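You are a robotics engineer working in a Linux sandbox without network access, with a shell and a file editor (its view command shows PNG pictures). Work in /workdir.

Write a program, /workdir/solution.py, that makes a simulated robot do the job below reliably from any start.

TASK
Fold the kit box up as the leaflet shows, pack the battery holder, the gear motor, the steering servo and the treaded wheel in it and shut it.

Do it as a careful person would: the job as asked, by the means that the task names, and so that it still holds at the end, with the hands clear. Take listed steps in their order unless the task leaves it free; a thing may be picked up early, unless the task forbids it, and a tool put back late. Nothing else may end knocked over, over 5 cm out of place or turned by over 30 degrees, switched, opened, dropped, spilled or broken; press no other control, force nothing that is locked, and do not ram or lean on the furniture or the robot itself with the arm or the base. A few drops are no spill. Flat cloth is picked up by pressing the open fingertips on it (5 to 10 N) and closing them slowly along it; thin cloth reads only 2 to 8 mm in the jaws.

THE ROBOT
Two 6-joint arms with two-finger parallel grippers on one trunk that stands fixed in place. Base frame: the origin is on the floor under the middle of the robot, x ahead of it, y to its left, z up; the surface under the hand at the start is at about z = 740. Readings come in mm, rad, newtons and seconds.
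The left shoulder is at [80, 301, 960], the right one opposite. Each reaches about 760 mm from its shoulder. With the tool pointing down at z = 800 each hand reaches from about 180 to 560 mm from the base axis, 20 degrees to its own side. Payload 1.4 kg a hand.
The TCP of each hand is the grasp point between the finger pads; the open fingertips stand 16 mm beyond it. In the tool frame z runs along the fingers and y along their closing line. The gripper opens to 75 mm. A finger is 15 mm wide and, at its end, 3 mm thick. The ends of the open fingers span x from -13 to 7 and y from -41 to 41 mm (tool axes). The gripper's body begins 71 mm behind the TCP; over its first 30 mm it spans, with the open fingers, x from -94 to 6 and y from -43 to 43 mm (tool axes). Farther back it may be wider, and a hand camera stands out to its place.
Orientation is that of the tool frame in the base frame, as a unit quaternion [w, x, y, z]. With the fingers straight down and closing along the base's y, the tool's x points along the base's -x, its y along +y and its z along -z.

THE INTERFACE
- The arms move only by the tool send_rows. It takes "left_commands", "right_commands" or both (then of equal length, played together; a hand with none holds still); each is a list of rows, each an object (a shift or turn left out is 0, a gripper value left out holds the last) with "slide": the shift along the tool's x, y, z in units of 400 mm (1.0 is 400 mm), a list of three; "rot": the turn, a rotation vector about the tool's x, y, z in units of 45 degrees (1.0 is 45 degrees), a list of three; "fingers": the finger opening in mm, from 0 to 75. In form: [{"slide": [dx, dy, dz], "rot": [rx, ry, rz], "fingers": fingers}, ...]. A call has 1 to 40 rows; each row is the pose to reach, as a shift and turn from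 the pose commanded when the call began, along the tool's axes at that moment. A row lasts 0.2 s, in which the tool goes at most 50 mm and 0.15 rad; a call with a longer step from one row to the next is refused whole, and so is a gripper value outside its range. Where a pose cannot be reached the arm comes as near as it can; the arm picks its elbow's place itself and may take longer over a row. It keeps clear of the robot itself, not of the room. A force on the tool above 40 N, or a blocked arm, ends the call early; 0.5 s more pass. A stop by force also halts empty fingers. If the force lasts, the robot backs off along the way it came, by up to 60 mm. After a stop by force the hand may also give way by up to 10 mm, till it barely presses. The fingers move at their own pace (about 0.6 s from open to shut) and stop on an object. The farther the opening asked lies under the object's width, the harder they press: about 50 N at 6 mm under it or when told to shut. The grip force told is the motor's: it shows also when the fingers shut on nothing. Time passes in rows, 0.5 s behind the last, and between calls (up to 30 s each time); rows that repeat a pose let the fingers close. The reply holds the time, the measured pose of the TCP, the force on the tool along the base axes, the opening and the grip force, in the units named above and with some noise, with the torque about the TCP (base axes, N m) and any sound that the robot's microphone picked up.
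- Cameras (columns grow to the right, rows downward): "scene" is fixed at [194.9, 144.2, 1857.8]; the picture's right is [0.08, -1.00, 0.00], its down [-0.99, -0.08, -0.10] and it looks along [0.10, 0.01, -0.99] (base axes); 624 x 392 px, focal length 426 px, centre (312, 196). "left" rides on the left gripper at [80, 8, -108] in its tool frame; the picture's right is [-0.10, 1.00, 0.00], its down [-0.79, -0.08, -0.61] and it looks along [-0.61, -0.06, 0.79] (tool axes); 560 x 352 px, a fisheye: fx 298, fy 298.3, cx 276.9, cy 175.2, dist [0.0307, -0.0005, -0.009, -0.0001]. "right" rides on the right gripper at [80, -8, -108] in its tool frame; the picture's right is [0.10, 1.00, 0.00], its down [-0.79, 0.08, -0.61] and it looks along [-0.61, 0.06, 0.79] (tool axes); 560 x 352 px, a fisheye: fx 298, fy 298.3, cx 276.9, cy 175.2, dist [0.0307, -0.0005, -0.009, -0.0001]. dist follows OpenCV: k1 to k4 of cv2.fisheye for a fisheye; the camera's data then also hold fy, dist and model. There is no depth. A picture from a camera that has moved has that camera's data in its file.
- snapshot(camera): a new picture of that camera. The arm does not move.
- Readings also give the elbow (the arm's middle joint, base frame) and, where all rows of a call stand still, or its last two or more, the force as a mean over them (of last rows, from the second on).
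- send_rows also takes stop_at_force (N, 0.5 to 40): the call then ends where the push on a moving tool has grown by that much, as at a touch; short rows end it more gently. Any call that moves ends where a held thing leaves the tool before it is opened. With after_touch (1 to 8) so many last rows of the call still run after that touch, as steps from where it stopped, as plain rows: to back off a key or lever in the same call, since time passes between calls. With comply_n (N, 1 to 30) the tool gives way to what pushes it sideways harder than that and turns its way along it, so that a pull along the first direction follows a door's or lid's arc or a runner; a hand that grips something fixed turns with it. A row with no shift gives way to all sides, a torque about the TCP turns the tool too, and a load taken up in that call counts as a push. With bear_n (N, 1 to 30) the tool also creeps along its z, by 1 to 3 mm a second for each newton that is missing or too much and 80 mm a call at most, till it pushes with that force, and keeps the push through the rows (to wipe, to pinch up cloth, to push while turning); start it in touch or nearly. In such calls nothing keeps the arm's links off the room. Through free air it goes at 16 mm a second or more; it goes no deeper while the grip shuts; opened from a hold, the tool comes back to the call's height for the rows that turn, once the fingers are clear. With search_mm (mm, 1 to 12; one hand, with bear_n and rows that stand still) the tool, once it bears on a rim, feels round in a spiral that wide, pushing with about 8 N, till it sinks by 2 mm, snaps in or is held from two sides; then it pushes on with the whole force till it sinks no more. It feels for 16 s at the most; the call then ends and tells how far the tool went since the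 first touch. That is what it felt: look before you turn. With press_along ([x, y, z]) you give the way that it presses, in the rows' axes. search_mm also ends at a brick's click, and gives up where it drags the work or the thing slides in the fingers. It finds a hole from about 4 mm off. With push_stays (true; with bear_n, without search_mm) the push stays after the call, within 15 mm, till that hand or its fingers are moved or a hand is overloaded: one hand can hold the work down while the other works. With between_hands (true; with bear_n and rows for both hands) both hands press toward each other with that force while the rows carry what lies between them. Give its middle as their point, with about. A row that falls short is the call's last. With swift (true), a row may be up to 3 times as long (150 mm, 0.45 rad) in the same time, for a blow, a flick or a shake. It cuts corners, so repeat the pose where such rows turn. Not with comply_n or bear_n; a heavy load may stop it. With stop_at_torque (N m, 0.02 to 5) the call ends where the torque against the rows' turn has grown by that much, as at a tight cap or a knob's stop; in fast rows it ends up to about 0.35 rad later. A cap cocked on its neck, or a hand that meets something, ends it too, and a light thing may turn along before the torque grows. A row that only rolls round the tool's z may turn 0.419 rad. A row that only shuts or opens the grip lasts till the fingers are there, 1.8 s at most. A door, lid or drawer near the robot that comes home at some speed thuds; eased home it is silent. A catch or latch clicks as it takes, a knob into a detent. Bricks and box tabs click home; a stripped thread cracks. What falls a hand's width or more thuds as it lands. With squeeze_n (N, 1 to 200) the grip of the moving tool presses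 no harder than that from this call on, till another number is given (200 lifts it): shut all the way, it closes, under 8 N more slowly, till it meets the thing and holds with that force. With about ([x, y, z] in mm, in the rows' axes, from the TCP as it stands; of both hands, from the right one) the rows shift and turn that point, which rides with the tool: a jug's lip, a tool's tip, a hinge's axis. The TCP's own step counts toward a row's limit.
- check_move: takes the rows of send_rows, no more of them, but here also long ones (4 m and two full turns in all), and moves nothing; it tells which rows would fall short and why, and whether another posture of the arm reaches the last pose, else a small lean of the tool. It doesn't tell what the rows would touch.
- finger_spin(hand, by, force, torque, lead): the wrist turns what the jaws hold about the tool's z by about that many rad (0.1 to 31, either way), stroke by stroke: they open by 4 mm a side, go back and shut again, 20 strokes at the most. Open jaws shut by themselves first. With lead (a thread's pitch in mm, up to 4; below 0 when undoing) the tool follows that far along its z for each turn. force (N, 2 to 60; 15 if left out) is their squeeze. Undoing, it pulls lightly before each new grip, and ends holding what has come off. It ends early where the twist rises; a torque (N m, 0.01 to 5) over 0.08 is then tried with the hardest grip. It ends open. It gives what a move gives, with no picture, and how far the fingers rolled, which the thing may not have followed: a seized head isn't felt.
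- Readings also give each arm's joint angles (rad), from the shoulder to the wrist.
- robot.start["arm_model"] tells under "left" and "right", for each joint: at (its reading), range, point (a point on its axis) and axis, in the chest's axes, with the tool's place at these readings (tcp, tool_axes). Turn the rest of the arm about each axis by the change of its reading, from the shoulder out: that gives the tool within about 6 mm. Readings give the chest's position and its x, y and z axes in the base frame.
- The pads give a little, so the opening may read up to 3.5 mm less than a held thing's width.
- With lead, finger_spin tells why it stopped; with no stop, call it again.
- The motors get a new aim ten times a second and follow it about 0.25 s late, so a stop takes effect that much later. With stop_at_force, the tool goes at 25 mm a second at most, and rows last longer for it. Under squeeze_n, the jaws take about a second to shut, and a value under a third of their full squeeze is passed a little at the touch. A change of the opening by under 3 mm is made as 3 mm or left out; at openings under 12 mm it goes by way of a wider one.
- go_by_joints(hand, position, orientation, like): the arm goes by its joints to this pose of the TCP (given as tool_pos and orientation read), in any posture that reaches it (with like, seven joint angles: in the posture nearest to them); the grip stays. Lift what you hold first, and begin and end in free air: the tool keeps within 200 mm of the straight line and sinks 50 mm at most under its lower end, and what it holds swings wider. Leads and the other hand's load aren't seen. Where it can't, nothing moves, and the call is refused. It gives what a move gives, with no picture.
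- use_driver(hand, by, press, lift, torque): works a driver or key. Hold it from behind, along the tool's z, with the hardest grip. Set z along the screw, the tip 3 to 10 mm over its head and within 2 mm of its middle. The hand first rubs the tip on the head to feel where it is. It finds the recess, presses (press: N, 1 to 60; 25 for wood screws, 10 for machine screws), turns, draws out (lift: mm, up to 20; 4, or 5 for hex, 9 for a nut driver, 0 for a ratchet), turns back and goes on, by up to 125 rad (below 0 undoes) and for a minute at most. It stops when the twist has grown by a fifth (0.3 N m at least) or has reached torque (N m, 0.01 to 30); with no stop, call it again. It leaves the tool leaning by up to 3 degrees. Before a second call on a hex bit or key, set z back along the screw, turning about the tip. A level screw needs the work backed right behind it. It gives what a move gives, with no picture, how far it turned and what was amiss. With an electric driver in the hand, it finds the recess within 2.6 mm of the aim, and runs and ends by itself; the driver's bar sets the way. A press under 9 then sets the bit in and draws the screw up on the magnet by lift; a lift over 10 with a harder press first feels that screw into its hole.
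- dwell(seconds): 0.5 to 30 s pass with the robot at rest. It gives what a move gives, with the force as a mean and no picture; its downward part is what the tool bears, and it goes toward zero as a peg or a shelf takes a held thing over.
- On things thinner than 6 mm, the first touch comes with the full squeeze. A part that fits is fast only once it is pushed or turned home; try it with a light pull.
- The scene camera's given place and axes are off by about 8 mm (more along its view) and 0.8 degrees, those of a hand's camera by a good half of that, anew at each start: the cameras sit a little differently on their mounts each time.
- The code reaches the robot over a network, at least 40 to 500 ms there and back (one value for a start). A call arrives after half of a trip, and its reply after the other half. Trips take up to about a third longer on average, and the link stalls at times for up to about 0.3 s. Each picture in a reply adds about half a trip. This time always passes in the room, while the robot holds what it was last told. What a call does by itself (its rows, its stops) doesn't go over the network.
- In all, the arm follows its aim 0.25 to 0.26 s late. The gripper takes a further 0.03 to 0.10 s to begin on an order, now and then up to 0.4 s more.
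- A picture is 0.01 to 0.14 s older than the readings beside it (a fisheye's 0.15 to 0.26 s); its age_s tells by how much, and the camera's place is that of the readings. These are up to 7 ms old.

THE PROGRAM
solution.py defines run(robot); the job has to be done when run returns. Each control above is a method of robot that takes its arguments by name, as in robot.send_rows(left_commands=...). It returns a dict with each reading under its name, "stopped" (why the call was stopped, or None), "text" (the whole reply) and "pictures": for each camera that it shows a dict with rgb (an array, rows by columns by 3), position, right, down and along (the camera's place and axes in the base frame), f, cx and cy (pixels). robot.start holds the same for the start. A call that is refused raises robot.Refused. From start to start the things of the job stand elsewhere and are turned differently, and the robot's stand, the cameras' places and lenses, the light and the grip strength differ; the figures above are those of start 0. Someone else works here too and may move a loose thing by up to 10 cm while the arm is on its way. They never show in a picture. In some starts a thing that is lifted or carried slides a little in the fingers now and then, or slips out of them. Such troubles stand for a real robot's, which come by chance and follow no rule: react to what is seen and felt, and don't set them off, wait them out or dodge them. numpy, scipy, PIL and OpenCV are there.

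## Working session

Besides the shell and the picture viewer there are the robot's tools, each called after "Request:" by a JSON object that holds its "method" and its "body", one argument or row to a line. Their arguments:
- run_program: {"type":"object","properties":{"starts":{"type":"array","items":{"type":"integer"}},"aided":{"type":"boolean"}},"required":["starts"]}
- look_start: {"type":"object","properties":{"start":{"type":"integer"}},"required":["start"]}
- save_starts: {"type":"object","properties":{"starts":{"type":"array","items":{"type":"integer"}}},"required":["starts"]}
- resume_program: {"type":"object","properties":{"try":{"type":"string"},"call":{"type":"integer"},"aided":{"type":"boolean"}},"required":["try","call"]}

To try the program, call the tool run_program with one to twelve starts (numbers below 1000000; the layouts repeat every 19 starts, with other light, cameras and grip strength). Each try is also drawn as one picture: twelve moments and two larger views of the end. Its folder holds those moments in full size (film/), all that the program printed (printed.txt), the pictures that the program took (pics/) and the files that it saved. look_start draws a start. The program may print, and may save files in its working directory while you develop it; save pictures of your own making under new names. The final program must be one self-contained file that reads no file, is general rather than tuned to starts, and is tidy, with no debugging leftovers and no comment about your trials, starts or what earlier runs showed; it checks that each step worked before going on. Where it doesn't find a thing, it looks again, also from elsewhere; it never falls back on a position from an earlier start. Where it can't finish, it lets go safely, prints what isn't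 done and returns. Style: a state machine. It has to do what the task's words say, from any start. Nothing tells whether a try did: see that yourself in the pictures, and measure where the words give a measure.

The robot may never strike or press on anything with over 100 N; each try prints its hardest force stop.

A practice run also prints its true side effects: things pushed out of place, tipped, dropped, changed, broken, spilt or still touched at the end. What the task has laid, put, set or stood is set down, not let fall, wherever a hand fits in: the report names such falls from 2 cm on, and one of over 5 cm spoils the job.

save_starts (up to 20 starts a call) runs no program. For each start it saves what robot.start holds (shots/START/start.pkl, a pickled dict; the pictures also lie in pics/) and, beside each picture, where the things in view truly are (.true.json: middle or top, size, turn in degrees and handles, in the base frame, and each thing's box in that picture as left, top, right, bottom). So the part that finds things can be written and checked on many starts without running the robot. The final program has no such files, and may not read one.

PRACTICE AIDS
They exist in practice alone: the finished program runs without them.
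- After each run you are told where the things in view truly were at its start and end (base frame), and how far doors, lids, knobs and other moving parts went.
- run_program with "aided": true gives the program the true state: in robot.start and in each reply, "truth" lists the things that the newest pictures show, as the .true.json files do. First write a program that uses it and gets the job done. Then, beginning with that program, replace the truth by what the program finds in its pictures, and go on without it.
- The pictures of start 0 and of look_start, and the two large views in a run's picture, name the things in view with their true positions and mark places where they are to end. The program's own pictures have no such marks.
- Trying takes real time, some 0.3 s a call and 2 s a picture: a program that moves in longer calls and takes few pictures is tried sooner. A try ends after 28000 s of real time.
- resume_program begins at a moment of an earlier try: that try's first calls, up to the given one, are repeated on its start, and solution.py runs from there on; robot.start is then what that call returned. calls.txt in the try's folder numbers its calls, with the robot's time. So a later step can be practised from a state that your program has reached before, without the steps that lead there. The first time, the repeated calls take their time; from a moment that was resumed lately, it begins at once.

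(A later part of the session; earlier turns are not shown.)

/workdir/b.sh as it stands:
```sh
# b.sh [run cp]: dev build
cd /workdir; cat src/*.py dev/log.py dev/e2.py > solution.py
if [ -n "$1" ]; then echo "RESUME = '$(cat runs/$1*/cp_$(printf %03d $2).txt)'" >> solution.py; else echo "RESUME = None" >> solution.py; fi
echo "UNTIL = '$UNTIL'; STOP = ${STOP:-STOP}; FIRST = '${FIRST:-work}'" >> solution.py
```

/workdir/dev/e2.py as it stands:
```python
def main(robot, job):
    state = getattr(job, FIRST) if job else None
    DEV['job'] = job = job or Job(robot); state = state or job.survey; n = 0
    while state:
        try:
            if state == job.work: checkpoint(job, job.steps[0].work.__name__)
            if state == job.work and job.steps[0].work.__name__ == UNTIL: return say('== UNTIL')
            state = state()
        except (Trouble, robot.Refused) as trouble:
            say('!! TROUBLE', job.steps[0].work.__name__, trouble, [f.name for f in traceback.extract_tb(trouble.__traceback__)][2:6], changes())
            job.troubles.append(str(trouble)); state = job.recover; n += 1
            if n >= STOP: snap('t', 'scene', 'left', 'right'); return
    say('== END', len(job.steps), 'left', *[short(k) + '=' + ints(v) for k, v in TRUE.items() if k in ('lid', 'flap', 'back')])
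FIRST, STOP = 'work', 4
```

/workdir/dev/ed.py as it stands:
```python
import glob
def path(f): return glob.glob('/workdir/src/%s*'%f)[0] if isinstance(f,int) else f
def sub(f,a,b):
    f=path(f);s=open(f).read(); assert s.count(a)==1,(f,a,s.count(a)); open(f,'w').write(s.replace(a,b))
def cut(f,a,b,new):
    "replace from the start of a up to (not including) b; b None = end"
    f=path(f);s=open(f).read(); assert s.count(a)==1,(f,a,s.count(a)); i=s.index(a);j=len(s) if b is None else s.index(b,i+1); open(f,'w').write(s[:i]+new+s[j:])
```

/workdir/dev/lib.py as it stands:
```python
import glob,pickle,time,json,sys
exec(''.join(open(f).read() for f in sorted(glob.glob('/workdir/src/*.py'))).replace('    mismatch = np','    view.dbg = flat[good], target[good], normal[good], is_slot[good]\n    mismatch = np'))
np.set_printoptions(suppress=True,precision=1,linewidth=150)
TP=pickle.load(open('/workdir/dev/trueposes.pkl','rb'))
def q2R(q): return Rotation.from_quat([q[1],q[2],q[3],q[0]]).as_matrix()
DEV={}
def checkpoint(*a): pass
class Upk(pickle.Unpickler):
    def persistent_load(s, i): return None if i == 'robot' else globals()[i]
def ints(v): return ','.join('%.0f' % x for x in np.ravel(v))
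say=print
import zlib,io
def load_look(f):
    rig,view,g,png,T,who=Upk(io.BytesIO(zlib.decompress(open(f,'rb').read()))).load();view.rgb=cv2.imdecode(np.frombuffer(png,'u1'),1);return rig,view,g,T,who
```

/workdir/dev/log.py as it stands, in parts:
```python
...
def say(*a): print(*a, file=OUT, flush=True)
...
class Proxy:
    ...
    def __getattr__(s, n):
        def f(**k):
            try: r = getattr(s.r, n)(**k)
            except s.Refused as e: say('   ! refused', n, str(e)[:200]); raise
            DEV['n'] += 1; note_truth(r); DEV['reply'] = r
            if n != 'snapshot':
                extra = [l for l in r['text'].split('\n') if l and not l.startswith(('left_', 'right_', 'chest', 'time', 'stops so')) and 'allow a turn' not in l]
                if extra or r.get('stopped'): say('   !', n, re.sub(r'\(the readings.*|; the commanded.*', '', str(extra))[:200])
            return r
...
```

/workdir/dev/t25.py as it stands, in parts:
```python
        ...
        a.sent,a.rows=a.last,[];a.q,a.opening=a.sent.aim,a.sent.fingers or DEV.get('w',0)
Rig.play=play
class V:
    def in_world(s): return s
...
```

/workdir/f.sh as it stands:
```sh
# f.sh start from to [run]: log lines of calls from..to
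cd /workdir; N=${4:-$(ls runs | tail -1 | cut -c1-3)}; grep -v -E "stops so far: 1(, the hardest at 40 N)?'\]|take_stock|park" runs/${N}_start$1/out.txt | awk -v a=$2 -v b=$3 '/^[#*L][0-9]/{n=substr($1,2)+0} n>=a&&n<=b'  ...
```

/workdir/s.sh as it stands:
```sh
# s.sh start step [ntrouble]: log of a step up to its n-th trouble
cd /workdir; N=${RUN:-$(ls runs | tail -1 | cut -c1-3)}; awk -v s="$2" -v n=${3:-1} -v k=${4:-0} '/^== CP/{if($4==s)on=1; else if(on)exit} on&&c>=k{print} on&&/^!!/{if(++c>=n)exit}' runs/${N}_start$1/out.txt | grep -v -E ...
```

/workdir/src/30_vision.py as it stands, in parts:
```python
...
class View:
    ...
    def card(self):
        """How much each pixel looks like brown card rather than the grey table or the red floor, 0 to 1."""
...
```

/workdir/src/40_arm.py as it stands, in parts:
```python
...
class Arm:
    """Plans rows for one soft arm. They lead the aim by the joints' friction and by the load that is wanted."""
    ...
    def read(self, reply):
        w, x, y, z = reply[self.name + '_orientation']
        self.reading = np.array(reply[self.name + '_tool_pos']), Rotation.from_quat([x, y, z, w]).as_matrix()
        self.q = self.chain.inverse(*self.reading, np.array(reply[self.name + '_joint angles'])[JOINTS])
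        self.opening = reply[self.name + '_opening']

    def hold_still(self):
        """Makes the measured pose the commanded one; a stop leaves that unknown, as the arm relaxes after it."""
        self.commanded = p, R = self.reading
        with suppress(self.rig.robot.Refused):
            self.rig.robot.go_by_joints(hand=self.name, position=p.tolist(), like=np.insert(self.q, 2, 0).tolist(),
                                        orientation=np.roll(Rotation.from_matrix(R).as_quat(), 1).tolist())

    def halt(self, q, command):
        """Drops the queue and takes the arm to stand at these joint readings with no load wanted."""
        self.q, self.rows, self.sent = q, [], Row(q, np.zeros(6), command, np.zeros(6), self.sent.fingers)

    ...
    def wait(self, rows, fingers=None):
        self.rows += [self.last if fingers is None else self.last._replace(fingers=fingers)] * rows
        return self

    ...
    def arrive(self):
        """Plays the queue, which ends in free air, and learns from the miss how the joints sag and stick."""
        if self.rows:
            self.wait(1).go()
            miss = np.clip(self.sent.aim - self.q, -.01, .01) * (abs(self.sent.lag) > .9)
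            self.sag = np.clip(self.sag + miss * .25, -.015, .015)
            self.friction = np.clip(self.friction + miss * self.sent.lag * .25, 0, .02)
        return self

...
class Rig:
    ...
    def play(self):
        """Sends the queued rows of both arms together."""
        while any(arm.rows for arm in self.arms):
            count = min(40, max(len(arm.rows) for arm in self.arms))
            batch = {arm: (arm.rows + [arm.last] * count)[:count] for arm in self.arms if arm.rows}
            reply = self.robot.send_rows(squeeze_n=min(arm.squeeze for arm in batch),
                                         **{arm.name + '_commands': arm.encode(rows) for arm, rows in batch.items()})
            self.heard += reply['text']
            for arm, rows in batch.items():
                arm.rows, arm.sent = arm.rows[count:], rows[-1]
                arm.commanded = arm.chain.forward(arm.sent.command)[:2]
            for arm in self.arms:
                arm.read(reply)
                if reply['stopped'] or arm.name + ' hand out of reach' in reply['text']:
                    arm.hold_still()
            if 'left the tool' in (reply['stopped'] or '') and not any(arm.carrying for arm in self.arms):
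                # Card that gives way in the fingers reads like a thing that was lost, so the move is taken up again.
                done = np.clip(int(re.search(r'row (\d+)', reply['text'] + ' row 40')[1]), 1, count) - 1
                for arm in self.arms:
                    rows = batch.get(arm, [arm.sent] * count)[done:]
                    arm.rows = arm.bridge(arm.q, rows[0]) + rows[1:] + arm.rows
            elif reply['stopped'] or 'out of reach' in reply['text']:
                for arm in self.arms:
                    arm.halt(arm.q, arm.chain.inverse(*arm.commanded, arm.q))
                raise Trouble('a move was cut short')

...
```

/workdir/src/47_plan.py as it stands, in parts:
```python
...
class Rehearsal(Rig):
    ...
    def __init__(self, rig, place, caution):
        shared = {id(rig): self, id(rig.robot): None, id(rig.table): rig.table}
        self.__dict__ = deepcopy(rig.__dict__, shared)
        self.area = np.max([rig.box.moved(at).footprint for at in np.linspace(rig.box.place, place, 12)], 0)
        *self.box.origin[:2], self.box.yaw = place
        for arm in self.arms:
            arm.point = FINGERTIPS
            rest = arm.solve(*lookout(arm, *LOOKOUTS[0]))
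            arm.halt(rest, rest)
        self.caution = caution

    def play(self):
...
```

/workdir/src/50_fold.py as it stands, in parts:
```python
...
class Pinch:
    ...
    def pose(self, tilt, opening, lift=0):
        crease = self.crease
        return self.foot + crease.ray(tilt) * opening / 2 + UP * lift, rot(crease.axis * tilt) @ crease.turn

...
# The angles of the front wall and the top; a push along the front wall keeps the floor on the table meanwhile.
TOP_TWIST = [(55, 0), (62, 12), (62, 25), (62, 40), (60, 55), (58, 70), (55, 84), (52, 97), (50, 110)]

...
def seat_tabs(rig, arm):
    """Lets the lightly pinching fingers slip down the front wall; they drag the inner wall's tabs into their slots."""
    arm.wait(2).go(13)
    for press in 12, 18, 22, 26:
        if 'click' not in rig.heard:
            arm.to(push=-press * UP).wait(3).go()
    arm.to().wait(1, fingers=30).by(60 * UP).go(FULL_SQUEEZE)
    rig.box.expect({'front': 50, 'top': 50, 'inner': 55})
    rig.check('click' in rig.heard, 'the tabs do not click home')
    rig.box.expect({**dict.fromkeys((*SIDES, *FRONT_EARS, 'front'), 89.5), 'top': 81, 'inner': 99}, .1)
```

```bash
cd /workdir && cat > solution.py <<'EOF'
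def run(robot):
    def go(t,sq,*f,**k):
        r=robot.send_rows(left_commands=[dict(fingers=x,**k) if x is not None else dict(slide=[0,0,0]) for x in f],**({'squeeze_n':sq} if sq else {}));print(t,sq,f,r['left_opening'],r['left_finger_force'],r['stopped'] or '','click' in r['text'] or '',end=' | ')
    go('n',13,None,None)
    go('F',200,0,0);go('',13,0,0)
    for t,v in (('rx',[.1,0,0]),('rz',[0,0,.1])):
        for s in 1,-2,1: go(t,13,0,0,rot=[s*x for x in v])
    go('5',5,0,0)
    go('7',200,7,7);go('8',200,8,8);go('9',200,9,9)
    for sq in 13,16,19,22: go('re',sq,12,0,0)
    go('re',13,12,0,0)
    for sq in 16,19,22,13: go('up',sq,0,0)
    go('re',200,12,0,0);go('',13,0,0)
EOF
```

```text
(no output)
```

Request:
{"method": "resume_program", "body": {
  "try": "092_start24",
  "call": 215
}}

```text
start 24: the program crashed; ended at 588 s after 5 calls; force stops 0; side effects: kit box is still touched; kit box front is still touched; kit box inner is still touched; picture: runs/094_start24/film.png
truly, at the start (base frame, mm): kit box middle [409.0, -2.0, 742.0], turned -179.0 degrees; battery holder middle [398.0, -366.0, 749.0], turned 170.0 degrees; kit box inside top [409.0, -4.0, 743.0], turned -179.0 degrees; gear motor middle [461.0, 406.0, 749.0], turned -178.0 degrees; steering servo middle [490.0, 295.0, 749.0], turned -8.0 degrees; treaded wheel middle [624.0, -322.0, 749.0], turned 85.0 degrees; kit box right front ear middle [297.0, 104.0, 742.0], turned to 0.0 degrees (shut 90.0, open 0.0); kit box right lid wing middle [311.0, -213.0, 741.0], turned to 0.0 degrees (shut 90.0, open 0.0); kit box lid middle [411.0, -208.0, 741.0], turned to 0.1 degrees (shut 90.0, open 0.0); kit box right back ear middle [299.0, -109.0, 742.0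], turned to -0.0 degrees (shut 90.0, open 0.0); kit box wall top middle [407.0, 131.0, 742.0], turned to 0.0 degrees (shut 90.0, open 0.0); kit box back wall middle [410.0, -108.0, 742.0], turned to -0.1 degrees (shut 90.0, open 0.0); kit box front wall middle [407.0, 104.0, 742.0], turned to 0.0 degrees (shut 90.0, open 0.0); kit box inner wall middle [407.0, 158.0, 742.0], turned to 0.0 degrees (shut 90.0, open 0.0); kit box right side middle [298.0, -4.0, 742.0], turned to -0.0 degrees (shut 90.0, open 0.0); kit box lid flap middle [412.0, -304.0, 741.0], turned to -0.0 degrees (shut 90.0, open 0.0)
truly, at the end (base frame, mm): kit box middle [388.0, 174.0, 741.0], turned 178.0 degrees; battery holder middle [375.0, -400.0, 749.0], turned 162.0 degrees; kit box inside top [388.0, 172.0, 743.0], turned 178.0 degrees; gear motor middle [461.0, 406.0, 749.0], turned -178.0 degrees; steering servo middle [314.0, 439.0, 749.0], turned 31.0 degrees; treaded wheel middle [624.0, -322.0, 749.0], turned 85.0 degrees; kit box wall top middle [391.0, 252.0, 791.0], turned to 64.2 degrees (shut 90.0, open 0.0); kit box inner wall middle [391.0, 249.0, 769.0], turned to 115.0 degrees (shut 90.0, open 0.0); kit box front wall middle [391.0, 255.0, 766.0], turned to 90.2 degrees (shut 90.0, open 0.0); kit box right front ear middle [334.0, 254.0, 765.0], turned to 89.8 degrees (shut 90.0, open 0.0); kit box back wall middle [384.0, 68.0, 741.0], turned to 0.0 degrees (shut 90.0, open 0.0); kit box right side middle [302.0, 177.0, 766.0], turned to 90.3 degrees (shut 90.0, open 0.0); kit box left side middle [474.0, 170.0, 766.0], turned to 90.3 degrees (shut 90.0, open 0.0); kit box right back ear middle [283.0, 77.0, 766.0], turned to -32.6 degrees (shut 90.0, open 0.0); kit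 box left back ear middle [484.0, 68.0, 766.0], turned to -30.8 degrees (shut 90.0, open 0.0); kit box lid middle [380.0, -33.0, 742.0], turned to -0.0 degrees (shut 90.0, open 0.0)
truly, parts that move: kit box right front ear turns from 90 (shut) to 0 (open) degrees: 0 at the start, 0 to 90 on the way, 89.8 at the end; kit box right lid wing turns from 90 (shut) to 0 (open) degrees: 0 at the start, 0 to 0 on the way, 0 at the end; kit box lid turns from 90 (shut) to 0 (open) degrees: 0.1 at the start, -0 to 0.1 on the way, -0 at the end; kit box right back ear turns from 90 (shut) to 0 (open) degrees: -0 at the start, -32.6 to -0 on the way, -32.6 at the end; kit box wall top turns from 90 (shut) to 0 (open) degrees: 0 at the start, 0 to 67.4 on the way, 64.2 at the end; kit box back wall turns from 90 (shut) to 0 (open) degrees: -0.1 at the start, -0.1 to 0 on the way, 0 at the end; kit box front wall turns from 90 (shut) to 0 (open) degrees: 0 at the start, 0 to 90.5 on the way, 90.2 at the end; kit box inner wall turns from 90 (shut) to 0 (open) degrees: 0 at the start, 0 to 115 on the way, 115 at the end
n 13 (None, None) 8.4 43.3   | F 200 (0, 0) 8.4 42.7   |  13 (0, 0) 8.4 42.7   | rx 13 (0, 0) 9.0 15.0   | Traceback (most recent call last):
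  File "<frozen runpy>", line 203, in _run_module_as_main
  File "<frozen runpy>", line 88, in _run_code
  File "solution.py", line 7, in run
    for s in 1,-2,1: go(t,13,0,0,rot=[s*x for x in v])
                     ~~^^^^^^^^^^^^^^^^^^^^^^^^^^^^^^^
  File "solution.py", line 3, in go
    r=robot.send_rows(left_commands=[dict(fingers=x,**k) if x is not None else dict(slide=[0,0,0]) for x in f],**({'squeeze_n':sq} if sq else {}));print(t,sq,f,r['left_opening'],r['left_finger_force'],r['stopped'] or '','click' in r['text'] or '',end=' | ')
           ~~~~~~~~~~~~^^
Refused: row 1 steps farther than a row can; nothing moved
```

```bash
cd /workdir && export OMP_NUM_THREADS=1 OPENBLAS_NUM_THREADS=1; cat > /tmp/e.py <<'EOF'
exec(open('/workdir/dev/ed.py').read())
sub(40,"        self.opening = reply[self.name + '_opening']\n","        self.opening, self.grip = reply[self.name + '_opening'], reply[self.name + '_finger_force']\n")
sub(50,"""    arm.wait(2).go(13)
""","""    upright = arm.wait(2).go(13).pose(arm.sent.aim)[1]
    for rock in 4, -4, 7, -7:
        # The grip eases only once both pads lie flat on the card.
        if arm.grip > 24:
            arm.to(turn=rot(X * rock) @ upright).wait(2).to(turn=upright).go()
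""")
EOF
python3 /tmp/e.py; UNTIL=fold_back_ears STOP=1 sh b.sh 091_start21 167; python3 -c "import solution"; RUN=091 G='part|TROUBLE|pick_up' sh f.sh 29 0 110 091 | head -20; grep -n -B1 -A3 "   !" runs/091_start21/out.txt | sed -n 1,30p | cut -c1-150
```

```text
   part battery holder 641,-195 moved 10,8,0 -4 92 right (165, 45)
#21 r pick_up 278,-130,40 e-2,0,-6 r0,0,0 F-1,1,0 o64 
#22 r pick_up 278,-130,40 e-2,-2,-5 r0,1,-0 F-2,-1,1 o64 
#23 r pick_up 278,-130,40 e2,2,5 r0,0,-0 F1,1,0 o64 
   part battery holder 641,-197 moved -1,-2,0 -1 84 right (165, 45)
#26 r pick_up 278,-132,40 e-4,-2,-10 r-1,1,-0 F-4,-2,1 o64 
#27 r pick_up 278,-132,40 e-1,-1,-5 r0,1,0 F-7,-3,2 o64 
#28 r pick_up 278,-132,14 e-1,-1,1 r0,0,0 F0,1,-2 o64 
*29 r pick_up 278,-132,14 e-3,-1,-3 r0,1,0 F5,3,-0 o32/29 holder=640,-197,749,71,1
   part treaded wheel 358,-273 moved 1,4,0 0 101 right (90, 0)
*38 r pick_up 51,-317,36 e-3,-1,-3 r0,0,0 F0,1,-2 o75 wheel=434,-304,749,69,0
#39 r pick_up 51,-317,36 e-1,0,-2 r0,0,-0 F-1,0,1 o75 
!! TROUBLE fold_sides the treaded wheel is not where it was ['bring_to_station', 'lay_aside', 'move_part', 'pick_up'] 
   part treaded wheel 429,-298 moved 1,3,0 -0 100 right (225, 0)
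#68 r pick_up 127,-311,36 e2,1,4 r1,0,0 F0,0,-1 o75 
#69 r pick_up 127,-311,36 e0,0,2 r0,0,0 F0,0,0 o75 
   part treaded wheel 430,-297 moved 1,0,0 -0 103 right (225, 0)
#71 r pick_up 127,-310,36 e-2,-1,1 r0,0,-0 F1,1,-1 o75 
#72 r pick_up 127,-310,36 e0,0,0 r0,0,0 F2,0,-1 o75 
#73 r pick_up 127,-310,10 e0,0,-0 r0,0,0 F0,0,-1 o75 
100-*98 r bend 88,-20,22 e-3,3,-8 r2,2,1 F-8,1,-19 o55/8 s+=54
101:   ! send_rows ['stopped in row 4 (right hand): the held thing left the tool
102-*102 r bend 96,-20,23 e8,0,1 r0,-1,-0 F-1,0,-16 o74 box=383,-170,741,0,0 s+=24
103-#103 r bend 96,-20,67 e-1,0,-1 r0,0,0 F5,1,-1 o75 
104-#104 r crease_in_stages 114,-20,48 e2,1,2 r0,-1,0 F1,1,-1 o75 
--
137-*136 r bend -25,-134,22 e2,3,-0 r0,0,-0 F2,5,-28 o58/9 inner=56 top=6
138:   ! send_rows ['stopped in row 4 (right hand): the held thing left the tool
139-*140 r bend -25,-142,23 e2,-4,3 r-1,0,0 F-1,0,-17 o74 box=382,-165,742,-1,0 inner=25 top=1
140-#141 r bend -25,-142,68 e1,0,-0 r0,0,-0 F2,-1,1 o75 
141-#142 r crease_in_stages -25,-161,48 e1,0,0 r0,0,0 F0,0,-2 o75 
```

Request:
{"method": "resume_program", "body": {
  "try": "091_start21",
  "call": 167,
  "aided": true
}}

```text
start 21: the program ran to its end; ended at 576 s after 52 calls; force stops 0; side effects: none; picture: runs/095_start21/film.png
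truly, at the start (base frame, mm): kit box middle [323.0, -131.0, 741.0], turned -7.0 degrees; battery holder middle [563.0, -464.0, 749.0], turned 145.0 degrees; kit box inside top [323.0, -130.0, 743.0], turned -7.0 degrees; gear motor middle [315.0, 368.0, 749.0], turned 47.0 degrees; steering servo middle [460.0, 205.0, 749.0], turned 104.0 degrees; treaded wheel middle [378.0, -428.0, 749.0], turned 46.0 degrees; kit box front wall middle [310.0, -236.0, 741.0], turned to -0.0 degrees (shut 90.0, open 0.0); kit box wall top middle [307.0, -263.0, 741.0], turned to -0.0 degrees (shut 90.0, open 0.0); kit box inner wall middle [303.0, -290.0, 741.0], turned to 0.0 degrees (shut 90.0, open 0.0); kit box left front ear middle [200.0, -225.0, 741.0], turned to -0.0 degrees (shut 90.0, open 0.0); kit box right front ear middle [420.0, -251.0, 741.0], turned to -0.0 degrees (shut 90.0, open 0.0); kit box left side middle [213.0, -118.0, 741.0], turned to 0.0 degrees (shut 90.0, open 0.0); kit box right side middle [433.0, -145.0, 741.0], turned to 0.0 degrees (shut 90.0, open 0.0); kit box lid flap middle [359.0, 169.0, 741.0], turned to 0.0 degrees (shut 90.0, open 0.0); kit box back wall middle [335.0, -26.0, 741.0], turned to -0.0 degrees (shut 90.0, open 0.0); kit box left back ear middle [226.0, -13.0, 741.0], turned to 0.0 degrees (shut 90.0, open 0.0)
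truly, at the end (base frame, mm): kit box middle [383.0, -166.0, 742.0], turned 0.0 degrees; battery holder middle [563.0, -464.0, 749.0], turned 145.0 degrees; kit box inside top [383.0, -165.0, 743.0], turned 0.0 degrees; gear motor middle [315.0, 368.0, 749.0], turned 47.0 degrees; steering servo middle [513.0, 395.0, 749.0], turned -166.0 degrees; treaded wheel middle [273.0, -405.0, 749.0], turned 41.0 degrees; kit box wall top middle [383.0, -245.0, 790.0], turned to 80.1 degrees (shut 90.0, open 0.0); kit box inner wall middle [383.0, -241.0, 767.0], turned to 99.0 degrees (shut 90.0, open 0.0); kit box front wall middle [383.0, -248.0, 766.0], turned to 89.5 degrees (shut 90.0, open 0.0); kit box right front ear middle [440.0, -245.0, 765.0], turned to 89.6 degrees (shut 90.0, open 0.0); kit box left side middle [297.0, -166.0, 766.0], turned to 90.3 degrees (shut 90.0, open 0.0); kit box right side middle [470.0, -167.0, 766.0], turned to 90.4 degrees (shut 90.0, open 0.0); kit box left back ear middle [289.0, -62.0, 766.0], turned to -18.6 degrees (shut 90.0, open 0.0); kit box back wall middle [384.0, -61.0, 741.0], turned to -0.0 degrees (shut 90.0, open 0.0); kit box right back ear middle [484.0, -66.0, 766.0], turned to -31.4 degrees (shut 90.0, open 0.0); kit box lid middle [384.0, 40.0, 741.0], turned to 0.0 degrees (shut 90.0, open 0.0)
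truly, parts that move: kit box front wall turns from 90 (shut) to 0 (open) degrees: -0 at the start, -0.1 to 90.7 on the way, 89.5 at the end; kit box wall top turns from 90 (shut) to 0 (open) degrees: -0 at the start, -0 to 97.8 on the way, 80.1 at the end; kit box inner wall turns from 90 (shut) to 0 (open) degrees: 0 at the start, -0.1 to 115.3 on the way, 99 at the end; kit box left front ear turns from 90 (shut) to 0 (open) degrees: -0 at the start, -39 to 165.5 on the way, 89.6 at the end; kit box right front ear turns from 90 (shut) to 0 (open) degrees: -0 at the start, -63 to 164 on the way, 89.6 at the end; kit box left side turns from 90 (shut) to 0 (open) degrees: 0 at the start, 0 to 151.6 on the way, 90.3 at the end; kit box right side turns from 90 (shut) to 0 (open) degrees: 0 at the start, 0 to 156.2 on the way, 90.4 at the end; kit box lid flap turns from 90 (shut) to 0 (open) degrees: 0 at the start, 0 to 0.1 on the way, 0.1 at the end
```

```bash
cd /workdir && W=125 sh s.sh 21 fold_front | sed 's/ [rl] crease_top//' | awk '/^L/{on=1} on' | grep -v '^#' | head -40
```

```text
L180 187/0.71/-77 d1,1,2 r0,0,-0 boxerr1,4,1 inner 22~2(26) front 37~2(33)
*186 -20,-116,32 e-1,-1,-1 r0,0,-0 F1,1,-1 o2/33 front=37 inner=4
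*187 -20,-108,40 e0,-1,-2 r0,0,-0 F0,7,-8 o2/33 front=48 top=3
*188 -20,-104,42 e0,4,2 r2,0,-0 F-2,3,-8 o2/32 front=63 top=6
*189 -20,-104,42 e1,5,3 r2,0,-1 F1,4,-11 o3/33 front=65 inner=8 top=15
*190 -20,-104,42 e0,-2,-2 r0,0,-1 F-1,4,-10 o3/34 front=53 top=43
*191 -20,-106,42 e0,-2,-3 r0,0,-1 F1,5,-9 o3/33 front=50 top=61
*192 -20,-108,41 e1,0,-2 r1,0,-0 F1,5,-9 o3/33 top=74
*193 -20,-110,40 e1,2,-1 r1,0,-1 F3,6,-10 o2/32 front=47 top=86
*194 -20,-112,38 e1,4,0 r1,0,-1 F3,5,-13 o2/33 inner=11 top=92
*195 -20,-114,38 e1,9,5 r2,0,-0 F2,0,-16 o2/33 fe-=100 front=54 s-=88 top=94
*197 -20,-114,38 e0,7,4 r2,0,-1 F-1,-4,-19 o2/33 inner=13
*198 -20,-113,37 e1,-3,1 r-1,0,-0 F-3,-1,1 o2/33 fe-=94 front=41 inner=9 top=58
*199 -20,-96,100 e0,1,-0 r0,0,0 F0,-1,1 o24 front=34 inner=15 top=54
L204 r roll_front 226/0.91/-179 d0,0,1 r0,-1,-0 boxerr0,4,0 inner 19~5(15) front 35~2(34) top 50~4(54)
*205 r follow -25,-59,61 e-2,3,2 r1,1,-0 F-1,3,-0 o74/1 front=84
*206 r follow -25,-67,51 e-2,1,2 r0,1,-0 F1,2,-0 o48/1 fe+=96
*207 r follow -25,-66,42 e0,4,0 r1,0,0 F-1,2,-2 o40 front=91 inner=28 s+=86 top=69
*208 r follow -25,-68,32 e1,4,-1 r1,0,-0 F0,3,-4 o34/3 fe+=92 fe-=92 inner=37 s+=89 top=88
*209 r follow -25,-72,18 e1,2,4 r0,0,-0 F0,1,-6 o26/5 inner=54 s-=90 top=98
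*210 r roll_front -25,-74,19 e2,-4,3 r-1,0,-0 F-3,0,-1 o8/54 fe+=90 fe-=90 inner=115 top=64
*212 r seat_tabs -25,-74,19 e2,-3,2 r-1,0,-0 F-2,1,-12 o9/15 inner=110 top=70
*213 r seat_tabs -25,-74,19 e2,-3,0 r-1,-1,-0 F-1,0,-17 o9/15 inner=103 top=77
   ! send_rows ['heard: click, click']
*214 r seat_tabs -25,-74,19 e2,-3,-0 r-1,-1,-0 F2,0,-20 o9/15 inner=100 top=80
L219 r inspect 271/1.00/-139 d0,0,1 r0,0,0 boxerr1,4,0
station 384,-162,0 1
```

```bash
cd /workdir && export OMP_NUM_THREADS=1 OPENBLAS_NUM_THREADS=1 && cat > /tmp/e.py <<'EOF'
exec(open('/workdir/dev/ed.py').read())
sub(50,"(55, 84), (52, 97), (50, 110)]","(56, 85), (54, 100)]")
cut(40,"    def hold_still(self):","    def halt(",'''    def pin(self, pose):
        """Commands a pose outright. Rows count from the pose last commanded, which a stop leaves unknown."""
        self.commanded = p, R = pose
        with suppress(self.rig.robot.Refused):
            self.rig.robot.go_by_joints(hand=self.name, position=p.tolist(), like=np.insert(self.q, 2, 0).tolist(),
                                        orientation=np.roll(Rotation.from_matrix(R).as_quat(), 1).tolist())

''')
sub(40,"arm.hold_still()","arm.pin(arm.reading)")
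EOF
python3 /tmp/e.py; RUN=091 sh s.sh 21 fold_front | tail -14 | cut -c1-170;  RUN=091 sh s.sh 21 fold_front 2 1 | head -6 | cut -c1-170
```

```text
*203 r crease_top -20,-94,106 e-1,-2,2 r0,0,0 F0,0,2 o25 front=35 inner=43 top=12
*206 l hold_down 0,30,3 e-6,4,1 r1,1,-0 F1,-5,-27 o75 box=384,-166,741,0,0
#207 r roll_front -25,-104,43 e-1,0,-1 r0,0,0 F0,0,-1 o75 
L208 r roll_front 222/0.87/-171 d-2,-5,1 r0,0,0 boxerr0,6,0 inner 13~4(43) front 32~2(35) top 42~4(12)
*209 r follow -25,-59,61 e0,2,1 r1,0,-0 F-2,4,1 o75 front=89
*210 r follow -25,-67,51 e0,-14,-4 r-3,0,-0 F1,6,-1 o49/20 fe-=98 front=59 inner=87
*211 r follow -25,-67,51 e0,-12,-2 r-3,0,-0 F3,7,-4 o50/14 front=61 inner=84
*212 r follow -25,-67,51 e1,-11,-1 r-2,0,-0 F1,11,-5 o50/17 front=63 top=9
*213 r follow -25,-66,42 e2,-4,1 r-1,0,-0 F0,11,-3 o45/31 front=73 inner=108 top=-3
*214 r follow -25,-68,32 e3,7,6 r2,0,-1 F4,9,-8 o45/51 front=88 inner=112 top=-7
*215 r follow -25,-72,18 e2,12,17 r4,0,-1 F5,9,-17 o44/52 fe+=97 fe-=101 front=91 top=-4
#216 r follow -25,-72,18 e2,11,16 r4,0,-1 F2,6,-20 o44/51 
*217 r follow -25,-72,18 e2,10,16 r3,0,-1 F2,4,-20 o44/51 s-=86
!! TROUBLE fold_front the right arm would meet something ['fold_front', 'held_at', 'roll_front', 'to'] 
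*218 r <lambda> -25,-72,18 e2,2,16 r1,0,-1 F0,0,-10 o44/51 fe+=89 fe-=92 front=85 inner=115 s+=84 top=2
*219 r rise -25,-72,18 e1,-3,6 r0,0,-0 F0,1,-3 o60 front=72 inner=66
#220 r rise -25,-72,37 e-2,-4,-1 r0,0,0 F0,0,2 o60 
*221 r rise -25,-72,57 e0,-4,1 r0,0,-0 F0,0,1 o60 front=59
*222 r rise -25,-72,77 e1,-4,1 r0,0,-0 F0,0,0 o60 front=50
#223 r rise -25,-72,97 e0,-3,0 r0,0,0 F1,0,2 o60 
```

```bash
cd /workdir && export OMP_NUM_THREADS=1 OPENBLAS_NUM_THREADS=1 && grep -c "def pin" src/40_arm.py; cat > /tmp/e.py <<'EOF'
exec(open('/workdir/dev/ed.py').read())
sub(40,"""            self.wait(1).go()
            miss =""","""            self.wait(1).go()
            if abs(self.sent.aim - self.q).max() > .015 or abs(self.sag).max() > .008:
                self.pin(self.commanded)
            miss =""")
sub('/workdir/dev/t25.py',"Rig.play=play\n","Rig.play=play;Arm.pin=lambda *a:None\n")
sub(47,"            arm.halt(rest, rest)\n","            arm.halt(rest, rest)\n            arm.sag = np.zeros(6)\n")
sub('/workdir/dev/log.py',"            if n != 'snapshot':\n","            if n == 'go_by_joints': say('#%d pin' % DEV['n'], k['hand'][0])\n            if n != 'snapshot':\n")
EOF
python3 /tmp/e.py; python3 dev/t25.py 21 24 | cut -c1-60,150-; STOP=3 sh b.sh; python3 -c "import solution"
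```

```text
1
multiprocessing.pool.RemoteTraceback: 
"""
Traceback (most recent call last):
  File "/workdir/dev/t25.py", line 28, in one
    works=[s.work for s in STEPS if s.station==st];bring_to_station(rig,STEPS[4*(st==FOR_LID):]);O.append('|')
                                                   ~~~~~~~~~~~~~~~~^^^^^^^^^^^^^^^^^^^^^^^^^^^^^
  File "<string>", line 1408, in bring_to_station
  File "<string>", line 1399, in find_station
  File "<string>", line 1381, in rehearse
  File "<string>", line 1834, in fold_front
  File "<string>", line 1824, in held_at
  File "<string>", line 1663, in seat_tabs
AttributeError: 'Arm' object has no attribute 'grip'
"""

The above exception was the direct cause of the following exception:

Traceback (most recent call last):
  File "/workdir/dev/t25.py", line 37, in <module>
    for o in P.imap(one,[f for f in sorted(glob.glob('/workdir/runs/080*/stock.pkl')) if not sys.argv[1:] or f.split('start')[1][:2] in sys.argv]): print(*o,flush=True)
             ~~~~~~^^^^^^^^^^^^^^^^^^^^^^^^^^^^^^^^^^^^^^^^^^^^^^^^^^^^^^^^^^^^^^^^^^^^^^^^^^^^^^^^^^^^^^^^^^^^^^^^^^^^^^^^^^^^^^^^^^^^^^^^^^^^^^^
AttributeError: 'Arm' object has no attribute 'grip'
```

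```bash
cd /workdir && export OMP_NUM_THREADS=1 OPENBLAS_NUM_THREADS=1 && sed -i 's/Arm.pin=lambda \*a:None/Arm.pin=lambda *a:None;Arm.grip=0/' dev/t25.py; python3 dev/t25.py 21 24 2>&1 | tail -3 | cut -c1-60,150-200
```

```text
2 servo l0/0 >512,400 h43; wheel r-60/0 >272,-400 h44; drag el r75/12 >-41,-27 h81; 18s
5 holder r0/0 >372,-400 h42; servo l0/0 >312,440 h45; drag |l r-60/22 >-41,27 h181; 18s
```

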